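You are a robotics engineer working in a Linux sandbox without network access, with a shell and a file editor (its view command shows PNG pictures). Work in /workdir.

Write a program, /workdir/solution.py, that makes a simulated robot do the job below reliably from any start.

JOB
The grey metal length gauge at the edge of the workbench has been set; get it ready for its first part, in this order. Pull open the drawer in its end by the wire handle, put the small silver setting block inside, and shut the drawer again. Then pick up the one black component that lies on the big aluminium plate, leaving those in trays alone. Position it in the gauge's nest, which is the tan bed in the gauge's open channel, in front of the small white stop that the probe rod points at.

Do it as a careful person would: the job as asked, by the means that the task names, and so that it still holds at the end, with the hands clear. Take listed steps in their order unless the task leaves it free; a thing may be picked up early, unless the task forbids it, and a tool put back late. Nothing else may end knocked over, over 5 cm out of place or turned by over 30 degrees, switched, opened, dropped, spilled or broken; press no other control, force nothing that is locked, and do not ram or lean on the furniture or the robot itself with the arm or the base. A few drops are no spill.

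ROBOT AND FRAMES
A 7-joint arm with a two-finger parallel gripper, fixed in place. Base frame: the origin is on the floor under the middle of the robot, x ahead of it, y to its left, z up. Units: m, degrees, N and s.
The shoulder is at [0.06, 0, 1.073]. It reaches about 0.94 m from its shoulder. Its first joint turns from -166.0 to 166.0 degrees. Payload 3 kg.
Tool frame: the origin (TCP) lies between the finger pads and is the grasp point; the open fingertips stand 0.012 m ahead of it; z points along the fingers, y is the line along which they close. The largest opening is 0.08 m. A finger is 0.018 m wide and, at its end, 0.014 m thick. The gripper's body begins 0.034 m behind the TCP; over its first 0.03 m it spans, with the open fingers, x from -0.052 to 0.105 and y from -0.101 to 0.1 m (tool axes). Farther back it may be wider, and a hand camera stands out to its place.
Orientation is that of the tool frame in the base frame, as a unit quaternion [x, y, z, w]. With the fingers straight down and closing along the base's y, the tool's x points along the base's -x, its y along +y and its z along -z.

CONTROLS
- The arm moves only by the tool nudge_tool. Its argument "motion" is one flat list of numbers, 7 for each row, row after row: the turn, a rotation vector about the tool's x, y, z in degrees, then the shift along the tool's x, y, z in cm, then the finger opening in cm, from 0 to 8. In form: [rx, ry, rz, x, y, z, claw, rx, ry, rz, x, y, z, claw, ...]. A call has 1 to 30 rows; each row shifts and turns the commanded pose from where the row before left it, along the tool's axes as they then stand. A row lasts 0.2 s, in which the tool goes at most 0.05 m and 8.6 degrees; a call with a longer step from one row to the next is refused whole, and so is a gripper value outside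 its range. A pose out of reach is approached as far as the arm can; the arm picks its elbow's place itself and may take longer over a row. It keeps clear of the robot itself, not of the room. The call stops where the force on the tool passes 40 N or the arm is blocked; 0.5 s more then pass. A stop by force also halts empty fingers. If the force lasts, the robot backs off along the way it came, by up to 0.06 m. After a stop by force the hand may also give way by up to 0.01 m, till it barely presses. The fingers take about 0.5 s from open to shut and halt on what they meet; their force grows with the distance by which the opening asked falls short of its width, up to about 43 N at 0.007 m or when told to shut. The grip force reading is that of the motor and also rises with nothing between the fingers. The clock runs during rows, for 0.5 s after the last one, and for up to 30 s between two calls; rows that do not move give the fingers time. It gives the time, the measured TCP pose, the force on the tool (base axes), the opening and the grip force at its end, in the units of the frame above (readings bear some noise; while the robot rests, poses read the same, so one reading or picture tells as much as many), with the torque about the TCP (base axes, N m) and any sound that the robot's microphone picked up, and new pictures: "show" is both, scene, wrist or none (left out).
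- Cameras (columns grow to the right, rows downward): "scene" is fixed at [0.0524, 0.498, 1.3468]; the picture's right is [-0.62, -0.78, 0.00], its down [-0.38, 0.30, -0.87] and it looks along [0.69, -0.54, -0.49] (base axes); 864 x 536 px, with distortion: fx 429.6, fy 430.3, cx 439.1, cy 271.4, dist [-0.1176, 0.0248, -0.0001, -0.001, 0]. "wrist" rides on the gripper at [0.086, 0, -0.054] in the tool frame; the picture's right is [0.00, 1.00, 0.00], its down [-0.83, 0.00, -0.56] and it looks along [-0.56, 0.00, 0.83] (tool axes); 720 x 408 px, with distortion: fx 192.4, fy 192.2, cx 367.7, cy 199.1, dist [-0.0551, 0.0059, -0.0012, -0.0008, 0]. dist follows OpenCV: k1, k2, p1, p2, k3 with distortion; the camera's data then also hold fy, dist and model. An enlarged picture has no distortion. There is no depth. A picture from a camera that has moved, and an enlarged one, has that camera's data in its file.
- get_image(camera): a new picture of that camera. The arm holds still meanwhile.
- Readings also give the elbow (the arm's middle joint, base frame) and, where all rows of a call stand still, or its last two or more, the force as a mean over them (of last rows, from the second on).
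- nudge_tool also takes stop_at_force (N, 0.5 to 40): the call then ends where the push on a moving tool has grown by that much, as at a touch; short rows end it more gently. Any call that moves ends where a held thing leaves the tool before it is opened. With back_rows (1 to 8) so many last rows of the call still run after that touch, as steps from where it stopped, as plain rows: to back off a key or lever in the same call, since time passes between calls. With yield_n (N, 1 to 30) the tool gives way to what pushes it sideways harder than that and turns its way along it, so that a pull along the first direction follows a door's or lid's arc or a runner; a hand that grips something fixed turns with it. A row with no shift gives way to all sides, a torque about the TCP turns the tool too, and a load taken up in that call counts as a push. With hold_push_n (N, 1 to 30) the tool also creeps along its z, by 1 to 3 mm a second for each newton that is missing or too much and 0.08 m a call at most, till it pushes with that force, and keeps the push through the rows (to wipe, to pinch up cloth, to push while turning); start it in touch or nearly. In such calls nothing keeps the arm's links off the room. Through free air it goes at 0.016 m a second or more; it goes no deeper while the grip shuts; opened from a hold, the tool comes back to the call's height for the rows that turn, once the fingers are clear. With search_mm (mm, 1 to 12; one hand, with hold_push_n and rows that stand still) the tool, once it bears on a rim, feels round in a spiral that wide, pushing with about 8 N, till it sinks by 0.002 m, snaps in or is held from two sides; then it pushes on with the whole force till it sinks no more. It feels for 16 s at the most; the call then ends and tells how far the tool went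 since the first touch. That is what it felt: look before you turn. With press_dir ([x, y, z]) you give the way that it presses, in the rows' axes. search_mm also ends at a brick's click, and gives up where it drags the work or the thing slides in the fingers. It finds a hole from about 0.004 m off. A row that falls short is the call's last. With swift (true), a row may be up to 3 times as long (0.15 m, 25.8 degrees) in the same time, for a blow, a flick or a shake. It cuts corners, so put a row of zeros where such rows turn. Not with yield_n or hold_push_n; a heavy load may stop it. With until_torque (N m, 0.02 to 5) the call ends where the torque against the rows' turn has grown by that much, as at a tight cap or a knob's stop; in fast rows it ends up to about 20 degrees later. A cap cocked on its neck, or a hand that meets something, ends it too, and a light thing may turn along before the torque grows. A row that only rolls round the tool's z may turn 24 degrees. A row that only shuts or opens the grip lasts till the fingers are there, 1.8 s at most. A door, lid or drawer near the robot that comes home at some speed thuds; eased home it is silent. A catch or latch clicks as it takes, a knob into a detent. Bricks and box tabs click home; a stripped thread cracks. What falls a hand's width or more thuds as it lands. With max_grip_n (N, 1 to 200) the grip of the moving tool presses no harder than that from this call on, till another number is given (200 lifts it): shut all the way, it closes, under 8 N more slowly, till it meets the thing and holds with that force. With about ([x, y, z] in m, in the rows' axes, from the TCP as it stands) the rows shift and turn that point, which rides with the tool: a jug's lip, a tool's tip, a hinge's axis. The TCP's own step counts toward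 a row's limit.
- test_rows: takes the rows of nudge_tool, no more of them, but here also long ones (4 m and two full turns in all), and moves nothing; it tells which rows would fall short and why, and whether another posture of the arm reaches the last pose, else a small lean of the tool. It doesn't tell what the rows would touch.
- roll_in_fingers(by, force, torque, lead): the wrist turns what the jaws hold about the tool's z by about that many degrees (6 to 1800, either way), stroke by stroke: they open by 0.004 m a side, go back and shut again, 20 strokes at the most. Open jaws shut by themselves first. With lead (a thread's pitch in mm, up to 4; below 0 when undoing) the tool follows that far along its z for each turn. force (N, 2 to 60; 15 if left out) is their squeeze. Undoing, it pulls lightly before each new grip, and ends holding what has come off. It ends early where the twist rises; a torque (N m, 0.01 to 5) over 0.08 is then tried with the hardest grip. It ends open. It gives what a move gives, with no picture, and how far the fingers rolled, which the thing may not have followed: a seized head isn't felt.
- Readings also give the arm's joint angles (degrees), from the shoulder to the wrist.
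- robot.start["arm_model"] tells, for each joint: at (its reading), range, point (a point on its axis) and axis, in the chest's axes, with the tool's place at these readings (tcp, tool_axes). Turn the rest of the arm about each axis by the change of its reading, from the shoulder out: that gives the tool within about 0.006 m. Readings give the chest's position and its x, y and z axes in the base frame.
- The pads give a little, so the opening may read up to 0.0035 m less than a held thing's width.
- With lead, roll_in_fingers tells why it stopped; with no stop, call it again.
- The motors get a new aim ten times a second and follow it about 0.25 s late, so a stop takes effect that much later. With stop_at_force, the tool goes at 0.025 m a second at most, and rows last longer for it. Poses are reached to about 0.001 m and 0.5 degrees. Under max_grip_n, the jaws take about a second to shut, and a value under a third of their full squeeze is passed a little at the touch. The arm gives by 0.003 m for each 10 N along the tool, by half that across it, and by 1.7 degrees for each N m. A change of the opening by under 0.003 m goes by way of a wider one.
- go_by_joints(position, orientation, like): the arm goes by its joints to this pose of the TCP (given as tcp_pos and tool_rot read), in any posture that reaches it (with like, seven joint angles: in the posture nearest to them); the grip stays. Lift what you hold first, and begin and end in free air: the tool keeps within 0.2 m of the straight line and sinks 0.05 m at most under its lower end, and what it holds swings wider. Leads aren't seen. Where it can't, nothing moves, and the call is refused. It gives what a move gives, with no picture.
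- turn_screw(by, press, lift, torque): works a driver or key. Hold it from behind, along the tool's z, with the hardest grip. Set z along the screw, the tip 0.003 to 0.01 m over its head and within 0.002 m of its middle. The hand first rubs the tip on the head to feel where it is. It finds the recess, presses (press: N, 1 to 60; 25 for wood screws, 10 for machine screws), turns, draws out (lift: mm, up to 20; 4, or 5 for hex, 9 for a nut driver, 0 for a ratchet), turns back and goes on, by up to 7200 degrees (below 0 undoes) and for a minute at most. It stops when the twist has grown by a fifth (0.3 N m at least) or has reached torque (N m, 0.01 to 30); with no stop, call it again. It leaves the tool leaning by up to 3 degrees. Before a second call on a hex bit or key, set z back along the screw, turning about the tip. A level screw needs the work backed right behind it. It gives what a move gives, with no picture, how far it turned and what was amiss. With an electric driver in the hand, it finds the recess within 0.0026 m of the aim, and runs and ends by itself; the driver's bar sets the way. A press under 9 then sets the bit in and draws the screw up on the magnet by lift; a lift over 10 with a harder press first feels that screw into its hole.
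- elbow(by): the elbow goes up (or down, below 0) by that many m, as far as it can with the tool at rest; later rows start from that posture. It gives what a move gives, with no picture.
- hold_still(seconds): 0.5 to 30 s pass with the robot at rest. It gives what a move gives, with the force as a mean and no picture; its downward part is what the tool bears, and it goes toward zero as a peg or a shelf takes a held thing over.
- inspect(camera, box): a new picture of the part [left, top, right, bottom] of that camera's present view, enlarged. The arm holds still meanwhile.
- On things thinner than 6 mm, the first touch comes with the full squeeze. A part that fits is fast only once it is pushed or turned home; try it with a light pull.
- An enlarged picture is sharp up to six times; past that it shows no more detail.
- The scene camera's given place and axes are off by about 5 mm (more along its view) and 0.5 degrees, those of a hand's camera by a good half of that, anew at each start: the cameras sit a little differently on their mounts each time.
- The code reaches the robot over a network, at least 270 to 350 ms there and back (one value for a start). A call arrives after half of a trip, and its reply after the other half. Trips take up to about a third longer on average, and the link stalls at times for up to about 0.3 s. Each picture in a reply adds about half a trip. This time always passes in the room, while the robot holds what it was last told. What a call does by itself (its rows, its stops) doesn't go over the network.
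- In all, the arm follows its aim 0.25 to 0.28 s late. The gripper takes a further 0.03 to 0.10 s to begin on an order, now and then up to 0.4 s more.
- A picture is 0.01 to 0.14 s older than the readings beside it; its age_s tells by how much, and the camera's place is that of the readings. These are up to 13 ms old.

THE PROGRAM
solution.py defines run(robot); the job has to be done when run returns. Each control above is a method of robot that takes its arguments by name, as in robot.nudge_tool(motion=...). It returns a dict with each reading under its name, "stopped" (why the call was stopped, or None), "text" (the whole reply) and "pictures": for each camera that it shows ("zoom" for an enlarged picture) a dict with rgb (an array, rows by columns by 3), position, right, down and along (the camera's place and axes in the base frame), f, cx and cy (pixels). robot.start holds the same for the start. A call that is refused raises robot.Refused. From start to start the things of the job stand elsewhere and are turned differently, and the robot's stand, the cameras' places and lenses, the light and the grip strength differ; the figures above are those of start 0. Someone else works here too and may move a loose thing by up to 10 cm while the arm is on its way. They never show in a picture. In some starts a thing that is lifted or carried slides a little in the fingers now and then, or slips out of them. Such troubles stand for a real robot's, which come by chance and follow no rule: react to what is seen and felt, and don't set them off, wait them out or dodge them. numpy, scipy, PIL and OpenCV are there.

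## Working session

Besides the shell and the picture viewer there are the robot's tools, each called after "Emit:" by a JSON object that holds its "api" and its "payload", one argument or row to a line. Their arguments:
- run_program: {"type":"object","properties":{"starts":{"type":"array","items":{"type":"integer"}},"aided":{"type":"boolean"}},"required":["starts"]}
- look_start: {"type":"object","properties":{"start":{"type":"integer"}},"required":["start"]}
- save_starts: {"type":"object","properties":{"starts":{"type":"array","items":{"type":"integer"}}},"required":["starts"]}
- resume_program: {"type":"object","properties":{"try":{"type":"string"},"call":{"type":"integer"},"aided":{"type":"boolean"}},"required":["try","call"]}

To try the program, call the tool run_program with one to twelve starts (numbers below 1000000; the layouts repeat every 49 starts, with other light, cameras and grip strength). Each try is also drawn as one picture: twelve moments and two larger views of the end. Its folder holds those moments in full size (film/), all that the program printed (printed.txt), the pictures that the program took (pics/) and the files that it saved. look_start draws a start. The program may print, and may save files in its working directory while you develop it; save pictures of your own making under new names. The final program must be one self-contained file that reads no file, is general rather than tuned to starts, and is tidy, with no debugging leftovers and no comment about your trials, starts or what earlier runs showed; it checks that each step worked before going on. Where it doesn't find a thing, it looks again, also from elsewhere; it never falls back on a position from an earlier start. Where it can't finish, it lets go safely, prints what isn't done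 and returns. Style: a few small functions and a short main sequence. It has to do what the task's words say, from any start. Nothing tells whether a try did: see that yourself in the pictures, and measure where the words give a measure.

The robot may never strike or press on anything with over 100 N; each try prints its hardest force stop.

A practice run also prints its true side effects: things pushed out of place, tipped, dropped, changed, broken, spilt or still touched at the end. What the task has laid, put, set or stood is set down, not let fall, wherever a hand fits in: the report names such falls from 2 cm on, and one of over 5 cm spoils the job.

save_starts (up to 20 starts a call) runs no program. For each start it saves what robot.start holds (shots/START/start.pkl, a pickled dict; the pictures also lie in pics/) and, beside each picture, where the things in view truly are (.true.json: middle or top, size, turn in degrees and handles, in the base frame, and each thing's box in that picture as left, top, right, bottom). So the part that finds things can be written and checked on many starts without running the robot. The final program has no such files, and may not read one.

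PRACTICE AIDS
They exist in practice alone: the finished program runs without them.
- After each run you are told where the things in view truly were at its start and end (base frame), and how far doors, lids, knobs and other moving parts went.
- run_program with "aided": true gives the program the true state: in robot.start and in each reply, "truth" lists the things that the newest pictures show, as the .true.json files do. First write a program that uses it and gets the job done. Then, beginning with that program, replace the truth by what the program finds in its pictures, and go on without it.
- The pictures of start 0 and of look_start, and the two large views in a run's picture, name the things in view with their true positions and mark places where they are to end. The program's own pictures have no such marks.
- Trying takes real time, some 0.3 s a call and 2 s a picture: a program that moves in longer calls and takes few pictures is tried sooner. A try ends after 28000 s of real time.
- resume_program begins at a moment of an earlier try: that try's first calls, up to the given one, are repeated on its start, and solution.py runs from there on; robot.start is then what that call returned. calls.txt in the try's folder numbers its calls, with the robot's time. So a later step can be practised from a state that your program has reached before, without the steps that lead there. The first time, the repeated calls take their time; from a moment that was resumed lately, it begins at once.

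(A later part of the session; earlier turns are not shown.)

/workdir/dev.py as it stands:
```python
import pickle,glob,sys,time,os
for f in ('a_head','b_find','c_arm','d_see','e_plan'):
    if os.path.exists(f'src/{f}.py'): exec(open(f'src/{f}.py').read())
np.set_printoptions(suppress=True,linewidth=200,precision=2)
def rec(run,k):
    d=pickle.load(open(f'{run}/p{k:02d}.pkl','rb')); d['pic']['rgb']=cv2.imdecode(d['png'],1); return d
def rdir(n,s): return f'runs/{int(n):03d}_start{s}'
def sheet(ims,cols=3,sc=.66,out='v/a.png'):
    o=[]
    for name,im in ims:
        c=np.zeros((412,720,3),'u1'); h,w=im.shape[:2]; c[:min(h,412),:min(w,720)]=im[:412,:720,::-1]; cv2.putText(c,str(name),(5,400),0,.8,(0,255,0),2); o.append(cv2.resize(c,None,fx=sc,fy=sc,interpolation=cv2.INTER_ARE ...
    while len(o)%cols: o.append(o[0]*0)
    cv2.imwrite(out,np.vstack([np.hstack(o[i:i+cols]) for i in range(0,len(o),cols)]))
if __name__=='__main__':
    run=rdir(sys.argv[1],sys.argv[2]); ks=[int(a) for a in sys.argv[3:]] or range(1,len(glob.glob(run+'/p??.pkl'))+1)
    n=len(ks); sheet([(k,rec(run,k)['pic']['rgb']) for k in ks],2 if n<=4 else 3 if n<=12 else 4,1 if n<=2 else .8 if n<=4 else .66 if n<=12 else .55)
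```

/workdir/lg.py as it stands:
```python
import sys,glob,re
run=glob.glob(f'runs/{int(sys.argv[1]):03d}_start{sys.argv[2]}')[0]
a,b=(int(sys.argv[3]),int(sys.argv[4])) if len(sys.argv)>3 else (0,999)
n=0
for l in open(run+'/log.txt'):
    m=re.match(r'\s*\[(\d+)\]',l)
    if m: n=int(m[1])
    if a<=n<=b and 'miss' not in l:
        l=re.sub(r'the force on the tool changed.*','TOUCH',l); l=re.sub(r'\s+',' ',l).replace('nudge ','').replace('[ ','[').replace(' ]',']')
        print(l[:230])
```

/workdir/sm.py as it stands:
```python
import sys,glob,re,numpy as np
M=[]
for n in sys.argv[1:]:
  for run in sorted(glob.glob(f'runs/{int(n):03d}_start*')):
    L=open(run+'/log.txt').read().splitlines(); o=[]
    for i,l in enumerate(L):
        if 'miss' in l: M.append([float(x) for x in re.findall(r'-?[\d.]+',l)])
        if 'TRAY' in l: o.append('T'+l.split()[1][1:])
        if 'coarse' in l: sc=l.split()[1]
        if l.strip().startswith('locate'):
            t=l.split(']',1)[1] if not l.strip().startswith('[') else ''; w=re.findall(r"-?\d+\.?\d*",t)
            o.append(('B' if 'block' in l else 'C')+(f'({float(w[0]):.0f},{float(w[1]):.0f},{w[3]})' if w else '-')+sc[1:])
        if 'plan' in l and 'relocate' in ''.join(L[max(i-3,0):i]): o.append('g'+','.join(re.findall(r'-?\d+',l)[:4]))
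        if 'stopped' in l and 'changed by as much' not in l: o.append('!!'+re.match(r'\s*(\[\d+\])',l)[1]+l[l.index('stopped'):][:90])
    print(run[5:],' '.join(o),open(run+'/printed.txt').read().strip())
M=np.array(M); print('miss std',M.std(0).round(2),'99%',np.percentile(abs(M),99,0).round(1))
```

Emit:
{"api": "run_program", "payload": {
  "starts": [1037,1038,1042,1046,1047,1048,1049,1050,1053,1054,1056,1057]
}}

```text
start 1037: the program ran to its end; ended at 141 s after 72 calls; force stops 0; side effects: none; picture: runs/026_start1037/film.png
truly, at the start (base frame, m): gauge drawer middle [0.263, -0.52, 0.79], slid to 0.0 (shut 0.0, open 0.15); setting block middle [0.347, -0.521, 0.837], turned 27.0 degrees; finished component middle [0.278, -0.769, 0.868], turned 88.0 degrees; gauge nest top [0.385, -0.675, 0.832], turned -45.0 degrees; steel rod middle [0.343, -0.606, 0.836], turned -45.0 degrees; finished component middle [0.205, -0.623, 0.824], turned -45.0 degrees; finished component middle [0.204, -0.622, 0.807], turned -45.0 degrees; finished component middle [0.151, -0.63, 0.824], turned -46.0 degrees; finished component middle [0.228, -0.646, 0.807], turned -44.0 degrees; finished component middle [0.174, -0.653, 0.824], turned -44.0 degrees; finished component middle [0.197, -0.676, 0.824], turned -46.0 degrees; thin air tube middle [0.464, -0.599, 0.821]; finished component middle [0.221, -0.7, 0.824], turned -45.0 degrees; finished component middle [0.12, -0.66, 0.824], turned -44.0 degrees; finished component middle [0.144, -0.683, 0.824], turned -47.0 degrees; blister tray middle [0.153, -0.722, 0.839], turned -45.0 degrees
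truly, at the end (base frame, m): gauge drawer middle [0.263, -0.52, 0.79], slid to -0.0 (shut 0.0, open 0.15); finished component middle [0.388, -0.675, 0.837], turned 46.0 degrees; gauge nest top [0.385, -0.675, 0.832], turned -45.0 degrees; steel rod middle [0.343, -0.606, 0.836], turned -45.0 degrees; gauge probe middle [0.443, -0.733, 0.836], slid to -0.0 (shut 0.0, open 0.036); nylon shim middle [0.524, -0.762, 0.902], turned -45.0 degrees; thin air tube middle [0.464, -0.599, 0.821]; nylon shim middle [0.531, -0.768, 0.902], turned -45.0 degrees; long nylon shim middle [0.513, -0.806, 0.902], turned -45.0 degrees; finished component middle [0.221, -0.7, 0.824], turned -45.0 degrees; finished component middle [0.244, -0.723, 0.807], turned -46.0 degrees; finished component middle [0.228, -0.646, 0.807], turned -44.0 degrees; finished component middle [0.205, -0.623, 0.824], turned -45.0 degrees; finished component middle [0.197, -0.676, 0.824], turned -46.0 degrees; finished component middle [0.213, -0.754, 0.824], turned -44.0 degrees; finished component middle [0.174, -0.653, 0.824], turned -44.0 degrees
truly, parts that move: gauge drawer slides from 0 (shut) to 150 (open) mm: 0 at the start, 0 to 132.4 on the way, -0 at the end; reset button slides from 0 (shut) to 4 (open) mm: -0 at the start, -0 to -0 on the way, -0 at the end; gauge button slides from 0 (shut) to 4 (open) mm: -0 at the start, -0 to -0 on the way, -0 at the end; nip button slides from 0 (shut) to 4 (open) mm: -0 at the start, -0 to -0 on the way, -0 at the end; bench power switch turns from 0 (shut) to 90 (open) degrees: 90 at the start, 90 to 90 on the way, 90 at the end; gauge probe slides from 0 (shut) to 36 (open) mm: -0 at the start, -0 to -0 on the way, -0 at the end; second far bristle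 tips slides from 0 (shut) to 28 (open) mm: -0 at the start, -0 to -0 on the way, -0 at the end; second far bristle tuft turns from 0 (shut) to 50 (open) degrees: -0 at the start, -0 to -0 on the way, -0 at the end

start 1038: the program ran to its end; ended at 145 s after 73 calls; force stops 0; side effects: none; picture: runs/026_start1038/film.png
truly, at the start (base frame, m): gauge drawer middle [0.263, -0.52, 0.79], slid to 0.0 (shut 0.0, open 0.15); setting block middle [0.295, -0.592, 0.837], turned 37.0 degrees; finished component middle [0.309, -0.756, 0.868], turned -30.0 degrees; gauge nest top [0.386, -0.675, 0.832], turned -45.0 degrees; reset button middle [-0.071, -0.518, 0.837], slid to -0.0 (shut 0.0, open 0.004); gauge button middle [-0.106, -0.484, 0.837], slid to -0.0 (shut 0.0, open 0.004); finished component middle [0.151, -0.63, 0.824], turned -46.0 degrees; nip button middle [-0.141, -0.448, 0.837], slid to -0.0 (shut 0.0, open 0.004); finished component middle [0.205, -0.623, 0.824], turned -45.0 degrees; finished component middle [0.121, -0.66, 0.824], turned -44.0 degrees; finished component middle [0.174, -0.653, 0.824], turned -44.0 degrees; finished component middle [0.205, -0.622, 0.807], turned -45.0 degrees; finished component middle [0.091, -0.691, 0.841], turned -46.0 degrees; finished component middle [0.144, -0.683, 0.824], turned -47.0 degrees; finished component middle [0.198, -0.676, 0.824], turned -46.0 degrees; finished component middle [0.228, -0.646, 0.807], turned -44.0 degrees
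truly, at the end (base frame, m): finished component middle [0.385, -0.675, 0.835], turned 46.0 degrees; gauge nest top [0.386, -0.675, 0.832], turned -45.0 degrees; steel rod middle [0.344, -0.606, 0.836], turned -45.0 degrees; gauge probe middle [0.443, -0.733, 0.836], slid to -0.0 (shut 0.0, open 0.036); nylon shim middle [0.524, -0.761, 0.902], turned -45.0 degrees; thin air tube middle [0.464, -0.599, 0.821]; nylon shim middle [0.531, -0.768, 0.902], turned -45.0 degrees; long nylon shim middle [0.513, -0.806, 0.902], turned -45.0 degrees; finished component middle [0.221, -0.7, 0.824], turned -45.0 degrees; finished component middle [0.245, -0.723, 0.807], turned -46.0 degrees; finished component middle [0.228, -0.646, 0.807], turned -44.0 degrees; finished component middle [0.198, -0.676, 0.824], turned -46.0 degrees; finished component middle [0.214, -0.753, 0.824], turned -44.0 degrees; finished component middle [0.174, -0.653, 0.824], turned -44.0 degrees; blister tray middle [0.153, -0.722, 0.839], turned -45.0 degrees; finished component middle [0.144, -0.683, 0.824], turned -47.0 degrees
truly, parts that move: gauge drawer slides from 0 (shut) to 150 (open) mm: 0 at the start, 0 to 131.2 on the way, -0 at the end; reset button slides from 0 (shut) to 4 (open) mm: -0 at the start, -0 to -0 on the way, -0 at the end; gauge button slides from 0 (shut) to 4 (open) mm: -0 at the start, -0 to -0 on the way, -0 at the end; nip button slides from 0 (shut) to 4 (open) mm: -0 at the start, -0 to -0 on the way, -0 at the end; bench power switch turns from 0 (shut) to 90 (open) degrees: 90 at the start, 90 to 90 on the way, 90 at the end; second far bristle tips slides from 0 (shut) to 28 (open) mm: -0 at the start, -0 to -0 on the way, -0 at the end; gauge probe slides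 from 0 (shut) to 36 (open) mm: -0 at the start, -0 to -0 on the way, -0 at the end

start 1042: the program ran to its end; ended at 184 s after 94 calls; force stops 0; side effects: none; picture: runs/026_start1042/film.png
truly, at the start (base frame, m): gauge drawer middle [0.193, -0.449, 0.79], slid to 0.0 (shut 0.0, open 0.15); setting block middle [0.185, -0.371, 0.837], turned -88.0 degrees; gauge drawer tray top [0.183, -0.439, 0.778], turned -45.0 degrees; gauge nest top [0.315, -0.605, 0.832], turned -45.0 degrees; steel rod middle [0.273, -0.535, 0.836], turned -45.0 degrees; thin air tube middle [0.393, -0.528, 0.821]; gauge probe middle [0.372, -0.662, 0.836], slid to -0.0 (shut 0.0, open 0.036); nylon shim middle [0.453, -0.691, 0.902], turned -45.0 degrees; nylon shim middle [0.46, -0.698, 0.902], turned -45.0 degrees; finished component middle [0.134, -0.552, 0.824], turned -45.0 degrees; finished component middle [0.157, -0.575, 0.807], turned -44.0 degrees; long nylon shim middle [0.442, -0.736, 0.902], turned -45.0 degrees; finished component middle [0.15, -0.629, 0.824], turned -45.0 degrees; finished component middle [0.127, -0.606, 0.824], turned -46.0 degrees; finished component middle [0.103, -0.582, 0.824], turned -44.0 degrees; finished component middle [0.174, -0.652, 0.807], turned -46.0 degrees
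truly, at the end (base frame, m): gauge drawer middle [0.193, -0.449, 0.79], slid to -0.0 (shut 0.0, open 0.15); finished component middle [0.313, -0.6, 0.837], turned 39.0 degrees; gauge nest top [0.315, -0.605, 0.832], turned -45.0 degrees; steel rod middle [0.273, -0.535, 0.836], turned -45.0 degrees; gauge probe middle [0.372, -0.662, 0.836], slid to -0.0 (shut 0.0, open 0.036); nylon shim middle [0.453, -0.691, 0.902], turned -45.0 degrees; thin air tube middle [0.393, -0.528, 0.821]; nylon shim middle [0.46, -0.698, 0.902], turned -45.0 degrees; long nylon shim middle [0.442, -0.736, 0.902], turned -45.0 degrees; finished component middle [0.15, -0.629, 0.824], turned -45.0 degrees; finished component middle [0.174, -0.652, 0.807], turned -46.0 degrees; finished component middle [0.157, -0.575, 0.807], turned -44.0 degrees; finished component middle [0.134, -0.552, 0.824], turned -45.0 degrees; finished component middle [0.127, -0.606, 0.824], turned -46.0 degrees; finished component middle [0.143, -0.683, 0.824], turned -44.0 degrees; finished component middle [0.103, -0.582, 0.824], turned -44.0 degrees
truly, parts that move: gauge drawer slides from 0 (shut) to 150 (open) mm: 0 at the start, 0 to 130 on the way, -0 at the end; gauge probe slides from 0 (shut) to 36 (open) mm: -0 at the start, -0 to -0 on the way, -0 at the end; reset button slides from 0 (shut) to 4 (open) mm: -0 at the start, -0 to -0 on the way, -0 at the end; gauge button slides from 0 (shut) to 4 (open) mm: -0 at the start, -0 to -0 on the way, -0 at the end; nip button slides from 0 (shut) to 4 (open) mm: -0 at the start, -0 to -0 on the way, -0 at the end; bench power switch turns from 0 (shut) to 90 (open) degrees: 90 at the start, 90 to 90 on the way, 90 at the end; second far bristle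 tips slides from 0 (shut) to 28 (open) mm: -0 at the start, -0 to -0 on the way, -0 at the end; far nipper jaw turns from 0 (shut) to 7 (open) degrees: 7 at the start, 7 to 7 on the way, 7 at the end

start 1046: the program ran to its end; ended at 195 s after 92 calls; force stops 0; side effects: none; picture: runs/026_start1046/film.png
truly, at the start (base frame, m): gauge drawer middle [0.161, 0.52, 0.79], slid to 0.0 (shut 0.0, open 0.15); setting block middle [0.124, 0.583, 0.837], turned 175.0 degrees; finished component middle [0.205, 0.849, 0.868], turned 113.0 degrees; gauge nest top [0.039, 0.675, 0.832], turned 135.0 degrees; steel rod middle [0.081, 0.606, 0.836], turned 135.0 degrees; thin air tube middle [-0.04, 0.599, 0.821]; finished component middle [0.22, 0.623, 0.824], turned 135.0 degrees; finished component middle [0.22, 0.622, 0.807], turned 135.0 degrees; gauge probe middle [-0.018, 0.733, 0.836], slid to -0.0 (shut 0.0, open 0.036); finished component middle [0.196, 0.646, 0.807], turned 136.0 degrees; nylon shim middle [-0.1, 0.762, 0.902], turned 135.0 degrees; nylon shim middle [-0.107, 0.768, 0.902], turned 135.0 degrees; finished component middle [0.25, 0.653, 0.824], turned 136.0 degrees; finished component middle [0.227, 0.676, 0.824], turned 134.0 degrees; finished component middle [0.273, 0.63, 0.824], turned 134.0 degrees; finished component middle [0.204, 0.7, 0.824], turned 135.0 degrees
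truly, at the end (base frame, m): gauge drawer middle [0.161, 0.52, 0.79], slid to 0.0 (shut 0.0, open 0.15); finished component middle [0.039, 0.676, 0.835], turned 45.0 degrees; gauge nest top [0.039, 0.675, 0.832], turned 135.0 degrees; steel rod middle [0.081, 0.606, 0.836], turned 135.0 degrees; gauge probe middle [-0.018, 0.733, 0.836], slid to -0.0 (shut 0.0, open 0.036); nylon shim middle [-0.1, 0.762, 0.902], turned 135.0 degrees; thin air tube middle [-0.04, 0.599, 0.821]; nylon shim middle [-0.107, 0.768, 0.902], turned 135.0 degrees; long nylon shim middle [-0.088, 0.806, 0.902], turned 135.0 degrees; finished component middle [0.204, 0.7, 0.824], turned 135.0 degrees; finished component middle [0.18, 0.723, 0.807], turned 134.0 degrees; finished component middle [0.196, 0.646, 0.807], turned 136.0 degrees; finished component middle [0.22, 0.623, 0.824], turned 135.0 degrees; finished component middle [0.227, 0.676, 0.824], turned 134.0 degrees; finished component middle [0.211, 0.754, 0.824], turned 136.0 degrees; finished component middle [0.25, 0.653, 0.824], turned 136.0 degrees
truly, parts that move: gauge drawer slides from 0 (shut) to 150 (open) mm: 0 at the start, 0 to 129.8 on the way, 0 at the end; gauge probe slides from 0 (shut) to 36 (open) mm: -0 at the start, -0 to -0 on the way, -0 at the end; reset button slides from 0 (shut) to 4 (open) mm: -0 at the start, -0 to -0 on the way, -0 at the end; gauge button slides from 0 (shut) to 4 (open) mm: -0 at the start, -0 to -0 on the way, -0 at the end; nip button slides from 0 (shut) to 4 (open) mm: -0 at the start, -0 to -0 on the way, -0 at the end; bench power switch turns from 0 (shut) to 90 (open) degrees: 90 at the start, 90 to 90 on the way, 90 at the end; second far bristle tips slides from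 0 (shut) to 28 (open) mm: -0 at the start, -0 to -0 on the way, -0 at the end; far nipper jaw turns from 0 (shut) to 7 (open) degrees: 7 at the start, 7 to 7 on the way, 7 at the end

start 1047: the program ran to its end; ended at 156 s after 74 calls; force stops 0; side effects: none; picture: runs/026_start1047/film.png
truly, at the start (base frame, m): gauge drawer middle [0.449, 0.122, 0.79], slid to 0.0 (shut 0.0, open 0.15); setting block middle [0.525, 0.133, 0.837], turned -3.0 degrees; finished component middle [0.863, 0.111, 0.868], turned 65.0 degrees; gauge nest top [0.605, 0.244, 0.832], turned 45.0 degrees; finished component middle [0.552, 0.063, 0.824], turned 45.0 degrees; finished component middle [0.559, 0.009, 0.824], turned 44.0 degrees; finished component middle [0.582, 0.033, 0.824], turned 46.0 degrees; finished component middle [0.552, 0.063, 0.807], turned 45.0 degrees; finished component middle [0.589, -0.021, 0.824], turned 46.0 degrees; finished component middle [0.606, 0.056, 0.824], turned 44.0 degrees; finished component middle [0.575, 0.086, 0.807], turned 46.0 degrees; steel rod middle [0.535, 0.202, 0.836], turned 45.0 degrees; finished component middle [0.613, 0.002, 0.824], turned 43.0 degrees; finished component middle [0.62, -0.051, 0.841], turned 44.0 degrees; finished component middle [0.629, 0.079, 0.824], turned 45.0 degrees; blister tray middle [0.651, 0.011, 0.839], turned 45.0 degrees
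truly, at the end (base frame, m): gauge drawer middle [0.449, 0.122, 0.79], slid to 0.0 (shut 0.0, open 0.15); finished component middle [0.604, 0.242, 0.835], turned 136.0 degrees; gauge nest top [0.605, 0.244, 0.832], turned 45.0 degrees; steel rod middle [0.535, 0.202, 0.836], turned 45.0 degrees; gauge probe middle [0.662, 0.301, 0.836], slid to -0.0 (shut 0.0, open 0.036); thin air tube middle [0.528, 0.322, 0.821]; long nylon shim middle [0.736, 0.371, 0.902], turned 45.0 degrees; finished component middle [0.629, 0.079, 0.824], turned 45.0 degrees; finished component middle [0.652, 0.103, 0.807], turned 44.0 degrees; finished component middle [0.575, 0.086, 0.807], turned 46.0 degrees; finished component middle [0.552, 0.063, 0.824], turned 45.0 degrees; finished component middle [0.606, 0.056, 0.824], turned 44.0 degrees; finished component middle [0.683, 0.072, 0.824], turned 46.0 degrees; finished component middle [0.552, 0.063, 0.807], turned 45.0 degrees; finished component middle [0.582, 0.033, 0.824], turned 46.0 degrees; blister tray middle [0.651, 0.011, 0.839], turned 45.0 degrees
truly, parts that move: gauge drawer slides from 0 (shut) to 150 (open) mm: 0 at the start, 0 to 129 on the way, 0 at the end; reset button slides from 0 (shut) to 4 (open) mm: -0 at the start, -0 to -0 on the way, -0 at the end; gauge button slides from 0 (shut) to 4 (open) mm: -0 at the start, -0 to -0 on the way, -0 at the end; nip button slides from 0 (shut) to 4 (open) mm: -0 at the start, -0 to -0 on the way, -0 at the end; bench power switch turns from 0 (shut) to 90 (open) degrees: 90 at the start, 90 to 90 on the way, 90 at the end; second far bristle tips slides from 0 (shut) to 28 (open) mm: -0 at the start, -0 to -0 on the way, -0 at the end; gauge probe slides from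 0 (shut) to 36 (open) mm: -0 at the start, -0 to -0 on the way, -0 at the end; far nipper jaw turns from 0 (shut) to 7 (open) degrees: 7 at the start, 7 to 7 on the way, 7 at the end

start 1048: the program ran to its end; ended at 154 s after 81 calls; force stops 0; side effects: part loose tipped; picture: runs/026_start1048/film.png
truly, at the start (base frame, m): gauge drawer middle [0.231, 0.554, 0.79], slid to 0.0 (shut 0.0, open 0.15); setting block middle [0.225, 0.62, 0.837], turned 87.0 degrees; finished component middle [0.389, 0.737, 0.868], turned -56.0 degrees; gauge nest top [0.255, 0.75, 0.832], turned 90.0 degrees; steel rod middle [0.235, 0.671, 0.836], turned 90.0 degrees; finished component middle [0.346, 0.585, 0.824], turned 90.0 degrees; thin air tube middle [0.146, 0.752, 0.821]
truly, at the end (base frame, m): gauge drawer middle [0.231, 0.554, 0.79], slid to 0.0 (shut 0.0, open 0.15); finished component middle [0.321, 0.758, 0.832], turned -180.0 degrees; second far bristle tips middle [0.548, 0.631, 0.928], slid to -0.0 (shut 0.0, open 0.028); far nipper jaw middle [0.583, 0.632, 0.951], turned to 7.0 degrees (shut 0.0, open 7.0); second far bristle tuft middle [0.548, 0.631, 0.895], turned to -0.0 degrees (shut 0.0, open 50.0); near nipper jaw middle [0.593, 0.632, 0.951], turned to 7.0 degrees (shut 0.0, open 7.0); finished component middle [0.432, 0.684, 0.824], turned 91.0 degrees; first far bristle tips middle [0.554, 0.6, 0.928], slid to -0.0 (shut 0.0, open 0.028); finished component middle [0.56, 0.685, 0.841], turned 89.0 degrees; finished component middle [0.474, 0.684, 0.807], turned 91.0 degrees; first far bristle tuft middle [0.554, 0.6, 0.895], turned to -0.0 degrees (shut 0.0, open 50.0); finished component middle [0.56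, 0.652, 0.841], turned 92.0 degrees; blister tray middle [0.452, 0.618, 0.839], turned 90.0 degrees; finished component middle [0.517, 0.619, 0.841], turned 90.0 degrees; finished component middle [0.474, 0.651, 0.807], turned 90.0 degrees; finished component middle [0.475, 0.683, 0.79], turned 89.0 degrees
truly, parts that move: gauge drawer slides from 0 (shut) to 150 (open) mm: 0 at the start, 0 to 130.2 on the way, 0 at the end; reset button slides from 0 (shut) to 4 (open) mm: -0 at the start, -0 to -0 on the way, -0 at the end; gauge button slides from 0 (shut) to 4 (open) mm: -0 at the start, -0 to -0 on the way, -0 at the end; nip button slides from 0 (shut) to 4 (open) mm: -0 at the start, -0 to -0 on the way, -0 at the end; bench power switch turns from 0 (shut) to 90 (open) degrees: 90 at the start, 90 to 90 on the way, 90 at the end; gauge probe slides from 0 (shut) to 36 (open) mm: -0 at the start, -0 to -0 on the way, -0 at the end; second far bristle tips slides from 0 (shut) to 28 (open) mm: -0 at the start, -0 to -0 on the way, -0 at the end; second far bristle tuft turns from 0 (shut) to 50 (open) degrees: -0 at the start, -0 to -0 on the way, -0 at the end
Not done: put the component in the nest. Reason: the component was not found.

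start 1049: the program ran to its end; ended at 182 s after 93 calls; force stops 0; side effects: none; picture: runs/026_start1049/film.png
truly, at the start (base frame, m): gauge drawer middle [0.554, -0.181, 0.79], slid to 0.0 (shut 0.0, open 0.15); setting block middle [0.539, -0.144, 0.837], turned -46.0 degrees; finished component middle [0.846, -0.408, 0.868], turned -145.0 degrees; gauge nest top [0.75, -0.205, 0.832], turned 0.0 degrees; reset button middle [0.316, -0.417, 0.837], slid to -0.0 (shut 0.0, open 0.004); gauge button middle [0.267, -0.417, 0.837], slid to -0.0 (shut 0.0, open 0.004); nip button middle [0.217, -0.417, 0.837], slid to -0.0 (shut 0.0, open 0.004); finished component middle [0.552, -0.338, 0.824], turned -1.0 degrees; finished component middle [0.585, -0.296, 0.824], turned 0.0 degrees; finished component middle [0.585, -0.296, 0.807], turned 0.0 degrees; bench power switch middle [0.164, -0.417, 0.84], turned to 90.0 degrees (shut 0.0, open 90.0); finished component middle [0.585, -0.339, 0.824], turned 1.0 degrees; finished component middle [0.552, -0.381, 0.824], turned 1.0 degrees; finished component middle [0.553, -0.424, 0.841], turned -1.0 degrees; finished component middle [0.618, -0.296, 0.807], turned 1.0 degrees; finished component middle [0.585, -0.382, 0.824], turned -2.0 degrees
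truly, at the end (base frame, m): gauge drawer middle [0.554, -0.181, 0.79], slid to -0.0 (shut 0.0, open 0.15); finished component middle [0.749, -0.205, 0.835], turned -90.0 degrees; gauge nest top [0.75, -0.205, 0.832], turned 0.0 degrees; steel rod middle [0.671, -0.186, 0.836], turned 0.0 degrees; gauge probe middle [0.831, -0.205, 0.836], slid to -0.0 (shut 0.0, open 0.036); thin air tube middle [0.752, -0.096, 0.821]; long nylon shim middle [0.933, -0.208, 0.902], turned 0.0 degrees; finished component middle [0.651, -0.339, 0.824], turned 0.0 degrees; finished component middle [0.684, -0.338, 0.807], turned -1.0 degrees; finished component middle [0.618, -0.296, 0.807], turned 1.0 degrees; finished component middle [0.585, -0.296, 0.824], turned 0.0 degrees; finished component middle [0.618, -0.339, 0.824], turned -1.0 degrees; finished component middle [0.684, -0.382, 0.824], turned 1.0 degrees; finished component middle [0.585, -0.296, 0.807], turned 0.0 degrees; finished component middle [0.585, -0.339, 0.824], turned 1.0 degrees; blister tray middle [0.618, -0.402, 0.839], turned 0.0 degrees
truly, parts that move: gauge drawer slides from 0 (shut) to 150 (open) mm: 0 at the start, 0 to 132.2 on the way, -0 at the end; reset button slides from 0 (shut) to 4 (open) mm: -0 at the start, -0 to -0 on the way, -0 at the end; gauge button slides from 0 (shut) to 4 (open) mm: -0 at the start, -0 to -0 on the way, -0 at the end; nip button slides from 0 (shut) to 4 (open) mm: -0 at the start, -0 to -0 on the way, -0 at the end; bench power switch turns from 0 (shut) to 90 (open) degrees: 90 at the start, 90 to 90 on the way, 90 at the end; gauge probe slides from 0 (shut) to 36 (open) mm: -0 at the start, -0 to -0 on the way, -0 at the end; second far bristle tips slides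 from 0 (shut) to 28 (open) mm: -0 at the start, -0 to -0 on the way, -0 at the end; second far bristle tuft turns from 0 (shut) to 50 (open) degrees: -0 at the start, -0 to -0 on the way, -0 at the end

start 1050: the program ran to its end; ended at 135 s after 72 calls; force stops 0; side effects: none; picture: runs/026_start1050/film.png
truly, at the start (base frame, m): gauge drawer middle [0.604, -0.331, 0.79], slid to 0.0 (shut 0.0, open 0.15); setting block middle [0.604, -0.293, 0.837], turned -73.0 degrees; finished component middle [0.791, -0.477, 0.868], turned -115.0 degrees; gauge nest top [0.8, -0.355, 0.832], turned 0.0 degrees
truly, at the end (base frame, m): gauge drawer middle [0.604, -0.331, 0.79], slid to -0.0 (shut 0.0, open 0.15); finished component middle [0.797, -0.355, 0.835], turned -88.0 degrees; gauge nest top [0.8, -0.355, 0.832], turned 0.0 degrees; steel rod middle [0.721, -0.336, 0.836], turned 0.0 degrees; gauge probe middle [0.881, -0.355, 0.836], slid to -0.0 (shut 0.0, open 0.036); thin air tube middle [0.802, -0.246, 0.821]; long nylon shim middle [0.983, -0.358, 0.902], turned 0.0 degrees; finished component middle [0.701, -0.489, 0.824], turned 0.0 degrees; finished component middle [0.734, -0.488, 0.807], turned -1.0 degrees; finished component middle [0.668, -0.446, 0.807], turned 1.0 degrees; finished component middle [0.635, -0.446, 0.824], turned 0.0 degrees; finished component middle [0.668, -0.489, 0.824], turned -1.0 degrees; finished component middle [0.734, -0.532, 0.824], turned 1.0 degrees; finished component middle [0.635, -0.489, 0.824], turned 1.0 degrees; blister tray middle [0.668, -0.552, 0.839], turned 0.0 degrees; finished component middle [0.602, -0.488, 0.824], turned -1.0 degrees
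truly, parts that move: gauge drawer slides from 0 (shut) to 150 (open) mm: 0 at the start, 0 to 128.9 on the way, -0 at the end; reset button slides from 0 (shut) to 4 (open) mm: -0 at the start, -0 to -0 on the way, -0 at the end; gauge button slides from 0 (shut) to 4 (open) mm: -0 at the start, -0 to -0 on the way, -0 at the end; nip button slides from 0 (shut) to 4 (open) mm: -0 at the start, -0 to -0 on the way, -0 at the end; bench power switch turns from 0 (shut) to 90 (open) degrees: 90 at the start, 90 to 90 on the way, 90 at the end; second far bristle tips slides from 0 (shut) to 28 (open) mm: -0 at the start, -0 to -0 on the way, -0 at the end; gauge probe slides from 0 (shut) to 36 (open) mm: -0 at the start, -0 to -0 on the way, -0 at the end

start 1053: the program ran to its end; ended at 138 s after 72 calls; force stops 0; side effects: none; picture: runs/026_start1053/film.png
truly, at the start (base frame, m): gauge drawer middle [0.193, -0.449, 0.79], slid to 0.0 (shut 0.0, open 0.15); setting block middle [0.165, -0.452, 0.837], turned -5.0 degrees; finished component middle [0.234, -0.786, 0.868], turned 104.0 degrees; gauge nest top [0.315, -0.604, 0.832], turned -45.0 degrees; steel rod middle [0.273, -0.535, 0.836], turned -45.0 degrees; finished component middle [0.134, -0.552, 0.824], turned -45.0 degrees; finished component middle [0.134, -0.552, 0.807], turned -45.0 degrees; finished component middle [0.08, -0.559, 0.824], turned -46.0 degrees; finished component middle [0.157, -0.575, 0.807], turned -44.0 degrees; finished component middle [0.104, -0.582, 0.824], turned -44.0 degrees; thin air tube middle [0.393, -0.528, 0.821]; finished component middle [0.127, -0.606, 0.824], turned -46.0 degrees; finished component middle [0.05, -0.589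, 0.824], turned -44.0 degrees; finished component middle [0.15, -0.629, 0.824], turned -45.0 degrees; finished component middle [0.073, -0.613, 0.824], turned -47.0 degrees; finished component middle [0.02, -0.62, 0.841], turned -46.0 degrees
truly, at the end (base frame, m): gauge drawer middle [0.193, -0.449, 0.79], slid to -0.0 (shut 0.0, open 0.15); finished component middle [0.315, -0.605, 0.835], turned -135.0 degrees; gauge nest top [0.315, -0.604, 0.832], turned -45.0 degrees; steel rod middle [0.273, -0.535, 0.836], turned -45.0 degrees; gauge probe middle [0.372, -0.662, 0.836], slid to -0.0 (shut 0.0, open 0.036); thin air tube middle [0.393, -0.528, 0.821]; long nylon shim middle [0.442, -0.735, 0.902], turned -45.0 degrees; finished component middle [0.15, -0.629, 0.824], turned -45.0 degrees; finished component middle [0.174, -0.652, 0.807], turned -46.0 degrees; finished component middle [0.157, -0.575, 0.807], turned -44.0 degrees; finished component middle [0.134, -0.552, 0.824], turned -45.0 degrees; finished component middle [0.127, -0.606, 0.824], turned -46.0 degrees; finished component middle [0.143, -0.683, 0.824], turned -44.0 degrees; finished component middle [0.134, -0.552, 0.807], turned -45.0 degrees; finished component middle [0.104, -0.582, 0.824], turned -44.0 degrees; blister tray middle [0.082, -0.651, 0.839], turned -45.0 degrees
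truly, parts that move: gauge drawer slides from 0 (shut) to 150 (open) mm: 0 at the start, 0 to 130.9 on the way, -0 at the end; reset button slides from 0 (shut) to 4 (open) mm: -0 at the start, -0 to -0 on the way, -0 at the end; gauge button slides from 0 (shut) to 4 (open) mm: -0 at the start, -0 to -0 on the way, -0 at the end; nip button slides from 0 (shut) to 4 (open) mm: -0 at the start, -0 to -0 on the way, -0 at the end; bench power switch turns from 0 (shut) to 90 (open) degrees: 90 at the start, 90 to 90 on the way, 90 at the end; gauge probe slides from 0 (shut) to 36 (open) mm: -0 at the start, -0 to -0 on the way, -0 at the end; second far bristle tips slides from 0 (shut) to 28 (open) mm: -0 at the start, -0 to -0 on the way, -0 at the end; second far bristle tuft turns from 0 (shut) to 50 (open) degrees: -0 at the start, -0 to -0 on the way, -0 at the end

start 1054: the program ran to its end; ended at 163 s after 87 calls; force stops 0; side effects: none; picture: runs/026_start1054/film.png
truly, at the start (base frame, m): gauge drawer middle [0.59, -0.09, 0.79], slid to 0.0 (shut 0.0, open 0.15); setting block middle [0.564, -0.104, 0.837], turned 51.0 degrees; finished component middle [0.923, 0.012, 0.868], turned -149.0 degrees; gauge nest top [0.746, 0.032, 0.832], turned 45.0 degrees; finished component middle [0.693, -0.149, 0.824], turned 45.0 degrees; steel rod middle [0.676, -0.01, 0.836], turned 45.0 degrees; finished component middle [0.7, -0.203, 0.824], turned 44.0 degrees; finished component middle [0.693, -0.149, 0.807], turned 45.0 degrees; finished component middle [0.724, -0.18, 0.824], turned 46.0 degrees; finished component middle [0.716, -0.126, 0.807], turned 46.0 degrees; reset button middle [0.589, -0.425, 0.837], slid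 to -0.0 (shut 0.0, open 0.004); finished component middle [0.731, -0.233, 0.824], turned 46.0 degrees; gauge button middle [0.554, -0.46, 0.837], slid to -0.0 (shut 0.0, open 0.004); finished component middle [0.747, -0.156, 0.824], turned 44.0 degrees; finished component middle [0.754, -0.21, 0.824], turned 43.0 degrees; nip button middle [0.519, -0.495, 0.837], slid to -0.0 (shut 0.0, open 0.004)
truly, at the end (base frame, m): gauge drawer middle [0.59, -0.09, 0.79], slid to -0.0 (shut 0.0, open 0.15); finished component middle [0.746, 0.033, 0.835], turned 135.0 degrees; gauge nest top [0.746, 0.032, 0.832], turned 45.0 degrees; steel rod middle [0.676, -0.01, 0.836], turned 45.0 degrees; gauge probe middle [0.803, 0.089, 0.836], slid to -0.0 (shut 0.0, open 0.036); thin air tube middle [0.67, 0.11, 0.821]; long nylon shim middle [0.877, 0.159, 0.902], turned 45.0 degrees; finished component middle [0.771, -0.133, 0.824], turned 45.0 degrees; finished component middle [0.793, -0.109, 0.807], turned 44.0 degrees; finished component middle [0.716, -0.126, 0.807], turned 46.0 degrees; finished component middle [0.693, -0.149, 0.824], turned 45.0 degrees; finished component middle [0.747, -0.156, 0.824], turned 44.0 degrees; finished component middle [0.824, -0.14, 0.824], turned 46.0 degrees; finished component middle [0.693, -0.149, 0.807], turned 45.0 degrees; finished component middle [0.724, -0.18, 0.824], turned 46.0 degrees; blister tray middle [0.793, -0.201, 0.839], turned 45.0 degrees
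truly, parts that move: gauge drawer slides from 0 (shut) to 150 (open) mm: 0 at the start, 0 to 128.9 on the way, -0 at the end; reset button slides from 0 (shut) to 4 (open) mm: -0 at the start, -0 to -0 on the way, -0 at the end; gauge button slides from 0 (shut) to 4 (open) mm: -0 at the start, -0 to -0 on the way, -0 at the end; nip button slides from 0 (shut) to 4 (open) mm: -0 at the start, -0 to -0 on the way, -0 at the end; bench power switch turns from 0 (shut) to 90 (open) degrees: 90 at the start, 90 to 90 on the way, 90 at the end; gauge probe slides from 0 (shut) to 36 (open) mm: -0 at the start, -0 to -0 on the way, -0 at the end; second far bristle tips slides from 0 (shut) to 28 (open) mm: -0 at the start, -0 to -0 on the way, -0 at the end

start 1056: the program ran to its end; ended at 140 s after 72 calls; force stops 0; side effects: none; picture: runs/026_start1056/film.png
truly, at the start (base frame, m): gauge drawer middle [0.604, -0.181, 0.79], slid to 0.0 (shut 0.0, open 0.15); setting block middle [0.694, -0.124, 0.837], turned -105.0 degrees; finished component middle [0.849, -0.331, 0.868], turned -92.0 degrees; gauge nest top [0.8, -0.205, 0.832], turned 0.0 degrees; bench power switch middle [0.214, -0.417, 0.84], turned to 90.0 degrees (shut 0.0, open 90.0); nip button middle [0.267, -0.417, 0.837], slid to -0.0 (shut 0.0, open 0.004); gauge button middle [0.317, -0.417, 0.837], slid to -0.0 (shut 0.0, open 0.004); reset button middle [0.366, -0.417, 0.837], slid to -0.0 (shut 0.0, open 0.004); ink pad middle [0.255, -0.54, 0.788], turned 0.0 degrees; parts scale middle [0.05, -0.45, 0.789], turned 0.0 degrees; parts scale tare button middle [0.105, -0.536, 0.799], slid to -0.0 (shut 0.0, open 0.002); raw component middle [0.413, -0.53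, 0.787], turned 3.0 degrees; raw component middle [0.465, -0.52, 0.787], turned 0.0 degrees; raw component middle [0.413, -0.582, 0.787], turned 7.0 degrees; parts tray middle [0.465, -0.55, 0.786], turned 0.0 degrees
truly, at the end (base frame, m): gauge drawer middle [0.604, -0.181, 0.79], slid to -0.0 (shut 0.0, open 0.15); finished component middle [0.795, -0.204, 0.835], turned -89.0 degrees; gauge nest top [0.8, -0.205, 0.832], turned 0.0 degrees; steel rod middle [0.721, -0.186, 0.836], turned 0.0 degrees; gauge probe middle [0.881, -0.205, 0.836], slid to -0.0 (shut 0.0, open 0.036); thin air tube middle [0.802, -0.096, 0.821]; long nylon shim middle [0.983, -0.208, 0.902], turned 0.0 degrees; finished component middle [0.701, -0.339, 0.824], turned 0.0 degrees; finished component middle [0.734, -0.338, 0.807], turned -1.0 degrees; finished component middle [0.668, -0.296, 0.807], turned 1.0 degrees; finished component middle [0.635, -0.296, 0.824], turned 0.0 degrees; finished component middle [0.668, -0.339, 0.824], turned -1.0 degrees; finished component middle [0.734, -0.382, 0.824], turned 1.0 degrees; finished component middle [0.635, -0.339, 0.824], turned 1.0 degrees; blister tray middle [0.668, -0.402, 0.839], turned 0.0 degrees; finished component middle [0.602, -0.338, 0.824], turned -1.0 degrees
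truly, parts that move: gauge drawer slides from 0 (shut) to 150 (open) mm: 0 at the start, 0 to 129.4 on the way, -0 at the end; bench power switch turns from 0 (shut) to 90 (open) degrees: 90 at the start, 90 to 90 on the way, 90 at the end; nip button slides from 0 (shut) to 4 (open) mm: -0 at the start, -0 to -0 on the way, -0 at the end; gauge button slides from 0 (shut) to 4 (open) mm: -0 at the start, -0 to -0 on the way, -0 at the end; reset button slides from 0 (shut) to 4 (open) mm: -0 at the start, -0 to -0 on the way, -0 at the end; parts scale tare button slides from 0 (shut) to 2 (open) mm: -0 at the start, -0 to -0 on the way, -0 at the end; gauge probe slides from 0 (shut) to 36 (open) mm: -0 at the start, -0 to -0 on the way, -0 at the end; second far bristle tips slides from 0 (shut) to 28 (open) mm: -0 at the start, -0 to -0 on the way, -0 at the end

start 1057: the program ran to its end; ended at 226 s after 120 calls; force stops 0; side effects: none; picture: runs/026_start1057/film.png
truly, at the start (base frame, m): gauge drawer middle [0.131, 0.504, 0.79], slid to 0.0 (shut 0.0, open 0.15); setting block middle [0.164, 0.494, 0.837], turned 61.0 degrees; finished component middle [0.355, 0.785, 0.868], turned -148.0 degrees; gauge nest top [0.155, 0.7, 0.832], turned 90.0 degrees; thin air tube middle [0.046, 0.702, 0.821]; steel rod middle [0.135, 0.621, 0.836], turned 90.0 degrees
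truly, at the end (base frame, m): gauge drawer middle [0.131, 0.504, 0.79], slid to -0.0 (shut 0.0, open 0.15); finished component middle [0.157, 0.701, 0.835], turned 180.0 degrees; gauge nest top [0.155, 0.7, 0.832], turned 90.0 degrees; steel rod middle [0.135, 0.621, 0.836], turned 90.0 degrees; gauge probe middle [0.155, 0.781, 0.836], slid to -0.0 (shut 0.0, open 0.036); nylon shim middle [0.118, 0.859, 0.902], turned 90.0 degrees; thin air tube middle [0.046, 0.702, 0.821]; nylon shim middle [0.118, 0.869, 0.902], turned 90.0 degrees; long nylon shim middle [0.158, 0.883, 0.902], turned 90.0 degrees; finished component middle [0.289, 0.601, 0.824], turned 90.0 degrees; finished component middle [0.288, 0.634, 0.807], turned 89.0 degrees; finished component middle [0.246, 0.568, 0.807], turned 91.0 degrees; finished component middle [0.246, 0.535, 0.824], turned 90.0 degrees; finished component middle [0.289, 0.568, 0.824], turned 89.0 degrees; finished component middle [0.332, 0.634, 0.824], turned 91.0 degrees; finished component middle [0.289, 0.535, 0.824], turned 91.0 degrees
truly, parts that move: gauge drawer slides from 0 (shut) to 150 (open) mm: 0 at the start, 0 to 131.3 on the way, -0 at the end; reset button slides from 0 (shut) to 4 (open) mm: -0 at the start, -0 to -0 on the way, -0 at the end; gauge button slides from 0 (shut) to 4 (open) mm: -0 at the start, -0 to -0 on the way, -0 at the end; nip button slides from 0 (shut) to 4 (open) mm: -0 at the start, -0 to -0 on the way, -0 at the end; bench power switch turns from 0 (shut) to 90 (open) degrees: 90 at the start, 90 to 90 on the way, 90 at the end; gauge probe slides from 0 (shut) to 36 (open) mm: -0 at the start, -0 to -0 on the way, -0 at the end; second far bristle tips slides from 0 (shut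) to 28 (open) mm: -0 at the start, -0 to -0 on the way, -0 at the end; far nipper jaw turns from 0 (shut) to 7 (open) degrees: 7 at the start, 7 to 7 on the way, 7 at the end
```

```bash
cd /workdir && python3 sm.py 26 | cut -c1-420; python3 lg.py 26 1048 58 72 | cut -c1-200; python3 lg.py 26 1037 60 72| cut -c1-170;  python3 lg.py 26 1042 80 94| cut -c1-170; python3 - <<'E'
import sys; sys.argv=['x']
from dev import *
ims=[]
for s in (1037,1042,1057):
    run=rdir(26,s); k=len(glob.glob(run+'/p??.pkl')); ims.append((s,rec(run,k)['pic']['rgb']))
for k in (10,11,12): ims.append((f'1048 {k}',rec(rdir(26,1048),k)['pic']['rgb']))
sheet(ims,3,.66)
E
```

```text
026_start1037 B(-136,81,72).91 B(-136,81,72).92 T.62 C(-11,-142,43).89 C(-11,-143,43).00 g43,5,0,36 C(2,2,0).83 
026_start1038 B(-124,-5,82).80 B(-123,-4,82).89 T.49 C(3,-110,284).83 C(4,-110,284).98 g-76,5,0,36 C(-0,-0,360).86 
026_start1042 B(-257,74,137).92 B(-258,74,137).87 !![30]stopped in row 2: the held thing left the tool; the commanded pose is now the measured one T.09 B(-258,74,136).92 B(-258,74,136).87 T.69 C(71,-248,308).78 C(72,-248,305).00 g-55,15,-4,36 !![87]stopped in row 2: the held thing left the tool; the commanded pose is now the measured one C(-4,2,354).88 
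026_start1046 B(-126,5,40).93 B(-126,6,40).78 T.67 C(5,-239,249).82 C(7,-239,248).00 g68,-40,0,36 C(-11,-99,220).99 C(-11,-100,220).00 g40,0,0,36 C(0,0,180).89 
026_start1047 B(-136,-22,132).92 B(-136,-22,132).89 T.59 C(88,-278,290).75 C(88,-278,289).00 g-71,10,-4,36 C(-2,-2,360).88 
026_start1048 B(-132,30,-3).86 B(-130,30,-3).91 T.54 C(-14,-134,120).89 C(-14,-135,123).00 g-57,5,0,36 !![62]stopped in row 5: the held thing left the tool; the commanded pose is now the measured one C-.45 C-.36 C-.44 C-.45 C-.37 C-.46 Not done: put the component in the nest. Reason: the component was not found.
026_start1049 B(-212,61,134).88 B(-212,62,134).86 T.54 C(94,-202,124).68 C(96,-204,125).98 g125,-35,0,36 C(-14,-100,139).92 C(-14,-100,140).98 g-40,0,0,36 C(-1,-0,175).85 
026_start1050 B(-196,62,107).94 B(-196,62,107).89 T.52 C(-10,-122,155).96 C(-10,-122,155).98 g-25,20,0,36 C(-3,-0,182).91 
026_start1053 B(-214,2,39).90 B(-214,2,40).93 T.57 C(72,-185,62).77 C(71,-185,60).00 g-120,0,4,36 C(0,-0,180).86 
026_start1054 B(-225,33,7).88 B(-226,33,7).90 !![31]stopped in row 4: the held thing left the tool; the commanded pose is now the measured one T.56 C(111,-139,79).74 C(110,-139,76).96 g-14,25,0,38 C(-11,-100,0).91 C(-11,-100,0).96 g0,0,0,36 C(-0,1,360).86 
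026_start1056 B(-107,81,75).82 B(-107,81,75).92 T.56 C(48,-125,180).78 C(49,-125,180).98 g-0,20,0,36 C(-6,2,178).88 
026_start1057 B(-206,-8,151).86 B(-206,-8,151).85 T.62 C(85,-201,48).66 C(85,-200,30).98 g30,20,0,36 C(58,-276,33).64 C(58,-276,34).97 g116,-45,4,40 C(-11,-100,0).89 C(-12,-100,0).99 g0,0,0,36 C(1,2,355).82 C(1,3,0).82 g-7,0,0,0 C(1,-2,360).77 
miss std [0.79 0.85 0.97] 99% [2.3 2.5 2.8]
 [58] t118 [-13.8 -134.7 47.] [-57.1 5. -0.4] F [0.1 1.4 0.2] w36.1/0 [72 63 -10 50 6 64 32] 
 [59] t120 [-14. -135.2 47.2] [-57.1 4.8 0.] F [0.3 0.3 -0.4] w23.0/23 [71 63 -10 50 6 64 31] 
 [60] t121 [-14.5 -133.8 56.2] [-57.1 4.8 0.] F [-0.2 -0.2 -0.2] w23.0/23 [72 62 -10 50 6 65 31] 
 [61] t124 [-12.2 -98.8 56.3] [-0.2 5. -0.5] F [0. -0.4 -0.3] w23.0/24 [67 56 2 60 0 59 -22] 
 [62] t126 [-1.5 -20.5 57.] [0.2 4.8 2.3] F [-0.9 -0.4 -0.3] w0.0/12 [70 52 5 66 0 58 -18] stopped in row 5: the held thing left the tool; the commanded pose is now the measured one 
 [63] t127 [-2.5 -20.2 68.7] [0.2 5. 2.2] F [-0.6 0. 0.3] w0.0/12 [70 51 5 67 0 58 -17] 
 [64] t128 [-6.8 -23.5 111.8] [0.2 5. 2.2] F [0. 0.6 -0.2] w0.0/12 [70 48 5 67 0 62 -18] 
 [65] t130 [-6.4 -23.6 165.5] [0.2 5. 2.2] F [-0.1 -1. -0.1] w0.0/12 [70 45 6 63 0 68 -17] 
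 [66] t131 [-19.9 -0.1 164.2] [-0.2 14.9 0.5] F [-1. 0.5 0.6] w79.8/0 [69 34 7 85 1 47 -16] 
 [67] t132 [-19.8 -0.5 90.2] [0.4 15. -0.] F [-0.7 0.6 0.1] w79.8/0 [69 39 7 88 0 38 -17] 
 [68] pic 10 search 
 coarse 0.45 [45. 33. 0.] 
 locate component [-50 45 -36 36 0] None 
 [69] t135 [-19.7 -0.2 164.2] [0.4 15. -0.] F [-0.5 0.1 0.9] w79.8/0 [70 34 6 86 2 46 -17] 
 [70] t137 [-20.6 -109.8 166.] [-50.5 20.3 -0.] F [-0.4 0.6 0.] w79.8/0 [78 40 -12 77 -3 46 32] 
 [71] pic 11 search 
 coarse 0.36 [70. -72. 33.] 
 locate component [-35 145 -298 -72 33] None 
 [72] t140 [10.9 -209.3 166.7] [-29.6 24.7 -0.3] F [-0.1 -0.2 -0.1] w79.8/0 [63 55 -2 53 1 47 2] 
 [60] t122 [-10.6 -143.1 56.4] [43.2 4.9 -0.2] F [0.3 -0.7 -0.2] w23.2/23 [-71 62 -9 49 14 68 -78] 
 [61] t124 [-12.9 -100.6 57.1] [0.2 5.3 0.1] F [0.3 -0.5 0.3] w23.2/23 [-61 53 -17 68 19 57 -36] 
 [62] t126 [0.3 -0.4 59.4] [-0.2 4.8 2.8] F [0.3 0.1 0.] w23.2/23 [-54 47 -16 77 19 55 -30] 
 [63] t128 [0.2 -2.2 27.9] [-0.2 4.8 3.] F [-0.5 -0.1 -0.2] w23.2/23 [-54 50 -15 77 20 52 -31] 
 [64] t131 [0.5 0.4 17.6] [-0.2 4.7 3.1] F [-0.1 0. 1.3] w23.2/23 [-54 51 -14 77 20 51 -31] stopped in row 12: TOUCH 
 [65] t132 [0.4 0.4 17.6] [-0.2 5.1 3.3] F [0.3 0.8 0.2] w29.9/0 [-54 50 -14 77 20 51 -31] 
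 [66] t133 [1.3 1.5 30.5] [-0.2 5.1 3.3] F [0.4 0. -0.8] w29.9/0 [-54 49 -14 77 20 52 -31] 
 [67] t135 [-4.6 -1.8 72.] [-0.2 5.1 3.3] F [0.1 0.3 -0.1] w29.9/0 [-54 45 -15 79 19 55 -30] 
 [68] t136 [-3.1 -2.9 165.3] [-0.3 5. 3.5] F [-0.1 -0.8 -1.3] w29.9/0 [-54 39 -17 74 17 65 -28] 
 [69] t137 [-20.7 -0.5 166.] [0.4 14.9 -0.5] F [0.4 0.1 0.] w79.8/0 [-51 30 -17 92 18 46 -32] 
 [70] t139 [-21.2 -0.2 90.4] [-0.2 15.4 0.] F [-0.5 0.8 0.] w79.8/0 [-53 36 -14 95 22 37 -35] 
 [71] pic 10 search 
 coarse 0.83 [1. 1. 0.] 
 locate component [-50 45 -36 36 0] (array([1.8, 1.5, 0.]), 0, 0.75) 
 [72] t141 [-21.5 -1.1 164.7] [-0.1 15.3 -0.] F [0.1 -0.8 0.7] w79.8/0 [-52 30 -16 93 19 45 -32] 
 [80] t161 [71.9 -248.3 60.6] [-55.2 14.9 -4.1] F [-0.1 0.3 0.] w35.2/0 [-66 69 -32 44 23 59 16] 
 [81] t164 [73.4 -249.1 49.4] [-55.1 15.4 -3.9] F [0.5 0.5 0.7] w35.2/0 [-66 70 -32 44 23 58 16] stopped in row 14: TOUCH 
 [82] t165 [73.3 -249.1 50.4] [-55.1 15.4 -4.] F [-0.7 -0.6 -0.2] w35.2/0 [-66 70 -32 44 23 58 16] 
 [83] t167 [73.3 -249.1 50.4] [-55.1 15.4 -4.] F [0.4 0.1 -1.4] w22.9/22 [-66 70 -32 44 23 58 16] 
 [84] t168 [71.9 -248.9 58.6] [-54.6 14.9 -4.] F [0.3 0. 0.2] w22.9/22 [-66 69 -31 44 23 59 15] 
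 [85] t171 [-11.5 -100. 58.2] [-0.1 15. -0.2] F [0. 0.3 -1.5] w22.9/23 [-64 33 -13 104 26 33 -49] 
 [86] t173 [0.8 -0.5 59.1] [-0.2 10.2 3.3] F [0.2 0.2 -0.6] w22.9/23 [-55 29 -13 109 22 36 -39] 
 [87] t175 [0.8 0. 27.9] [0.2 9.8 3.] F [0.2 -1.2 -0.3] w0.0/26 [-56 32 -12 109 24 34 -40] stopped in row 2: the held thing left the tool; the commanded pose is now the m
 [88] t176 [0.5 0.3 39.] [0.2 9.8 3.] F [0. -0.2 -0.3] w0.0/26 [-56 31 -13 109 23 35 -40] 
 [89] t177 [-9. -2.3 81.7] [0.2 9.8 3.] F [0.6 0.3 -0.7] w0.0/27 [-55 26 -14 110 21 38 -38] 
 [90] t179 [-9. -2.2 165.2] [0.3 9.7 2.9] F [-0.3 -0.8 -0.5] w0.0/27 [-53 18 -17 108 16 48 -35] 
 [91] t180 [-19.5 0.3 165.8] [-0.1 14.9 -0.3] F [0.5 -0.3 0.2] w80.4/0 [-52 14 -17 116 16 38 -35] 
 [92] t182 [-19.1 -0.5 90.4] [0.2 15.2 0.3] F [-1. -0.2 2.1] w80.4/0 [-54 22 -14 117 23 29 -41] 
 [93] pic 13 search 
 coarse 0.88 [-4. 2. 0.] 
 locate component [-50 45 -36 36 0] (array([-4.5, 2. , 0.]), 354, 0.72) 
 [94] t184 [-19. 0.1 165.3] [0.2 15.2 0.2] F [-0.2 0.3 0.] w80.4/0 [-52 15 -17 116 17 38 -36] 
```

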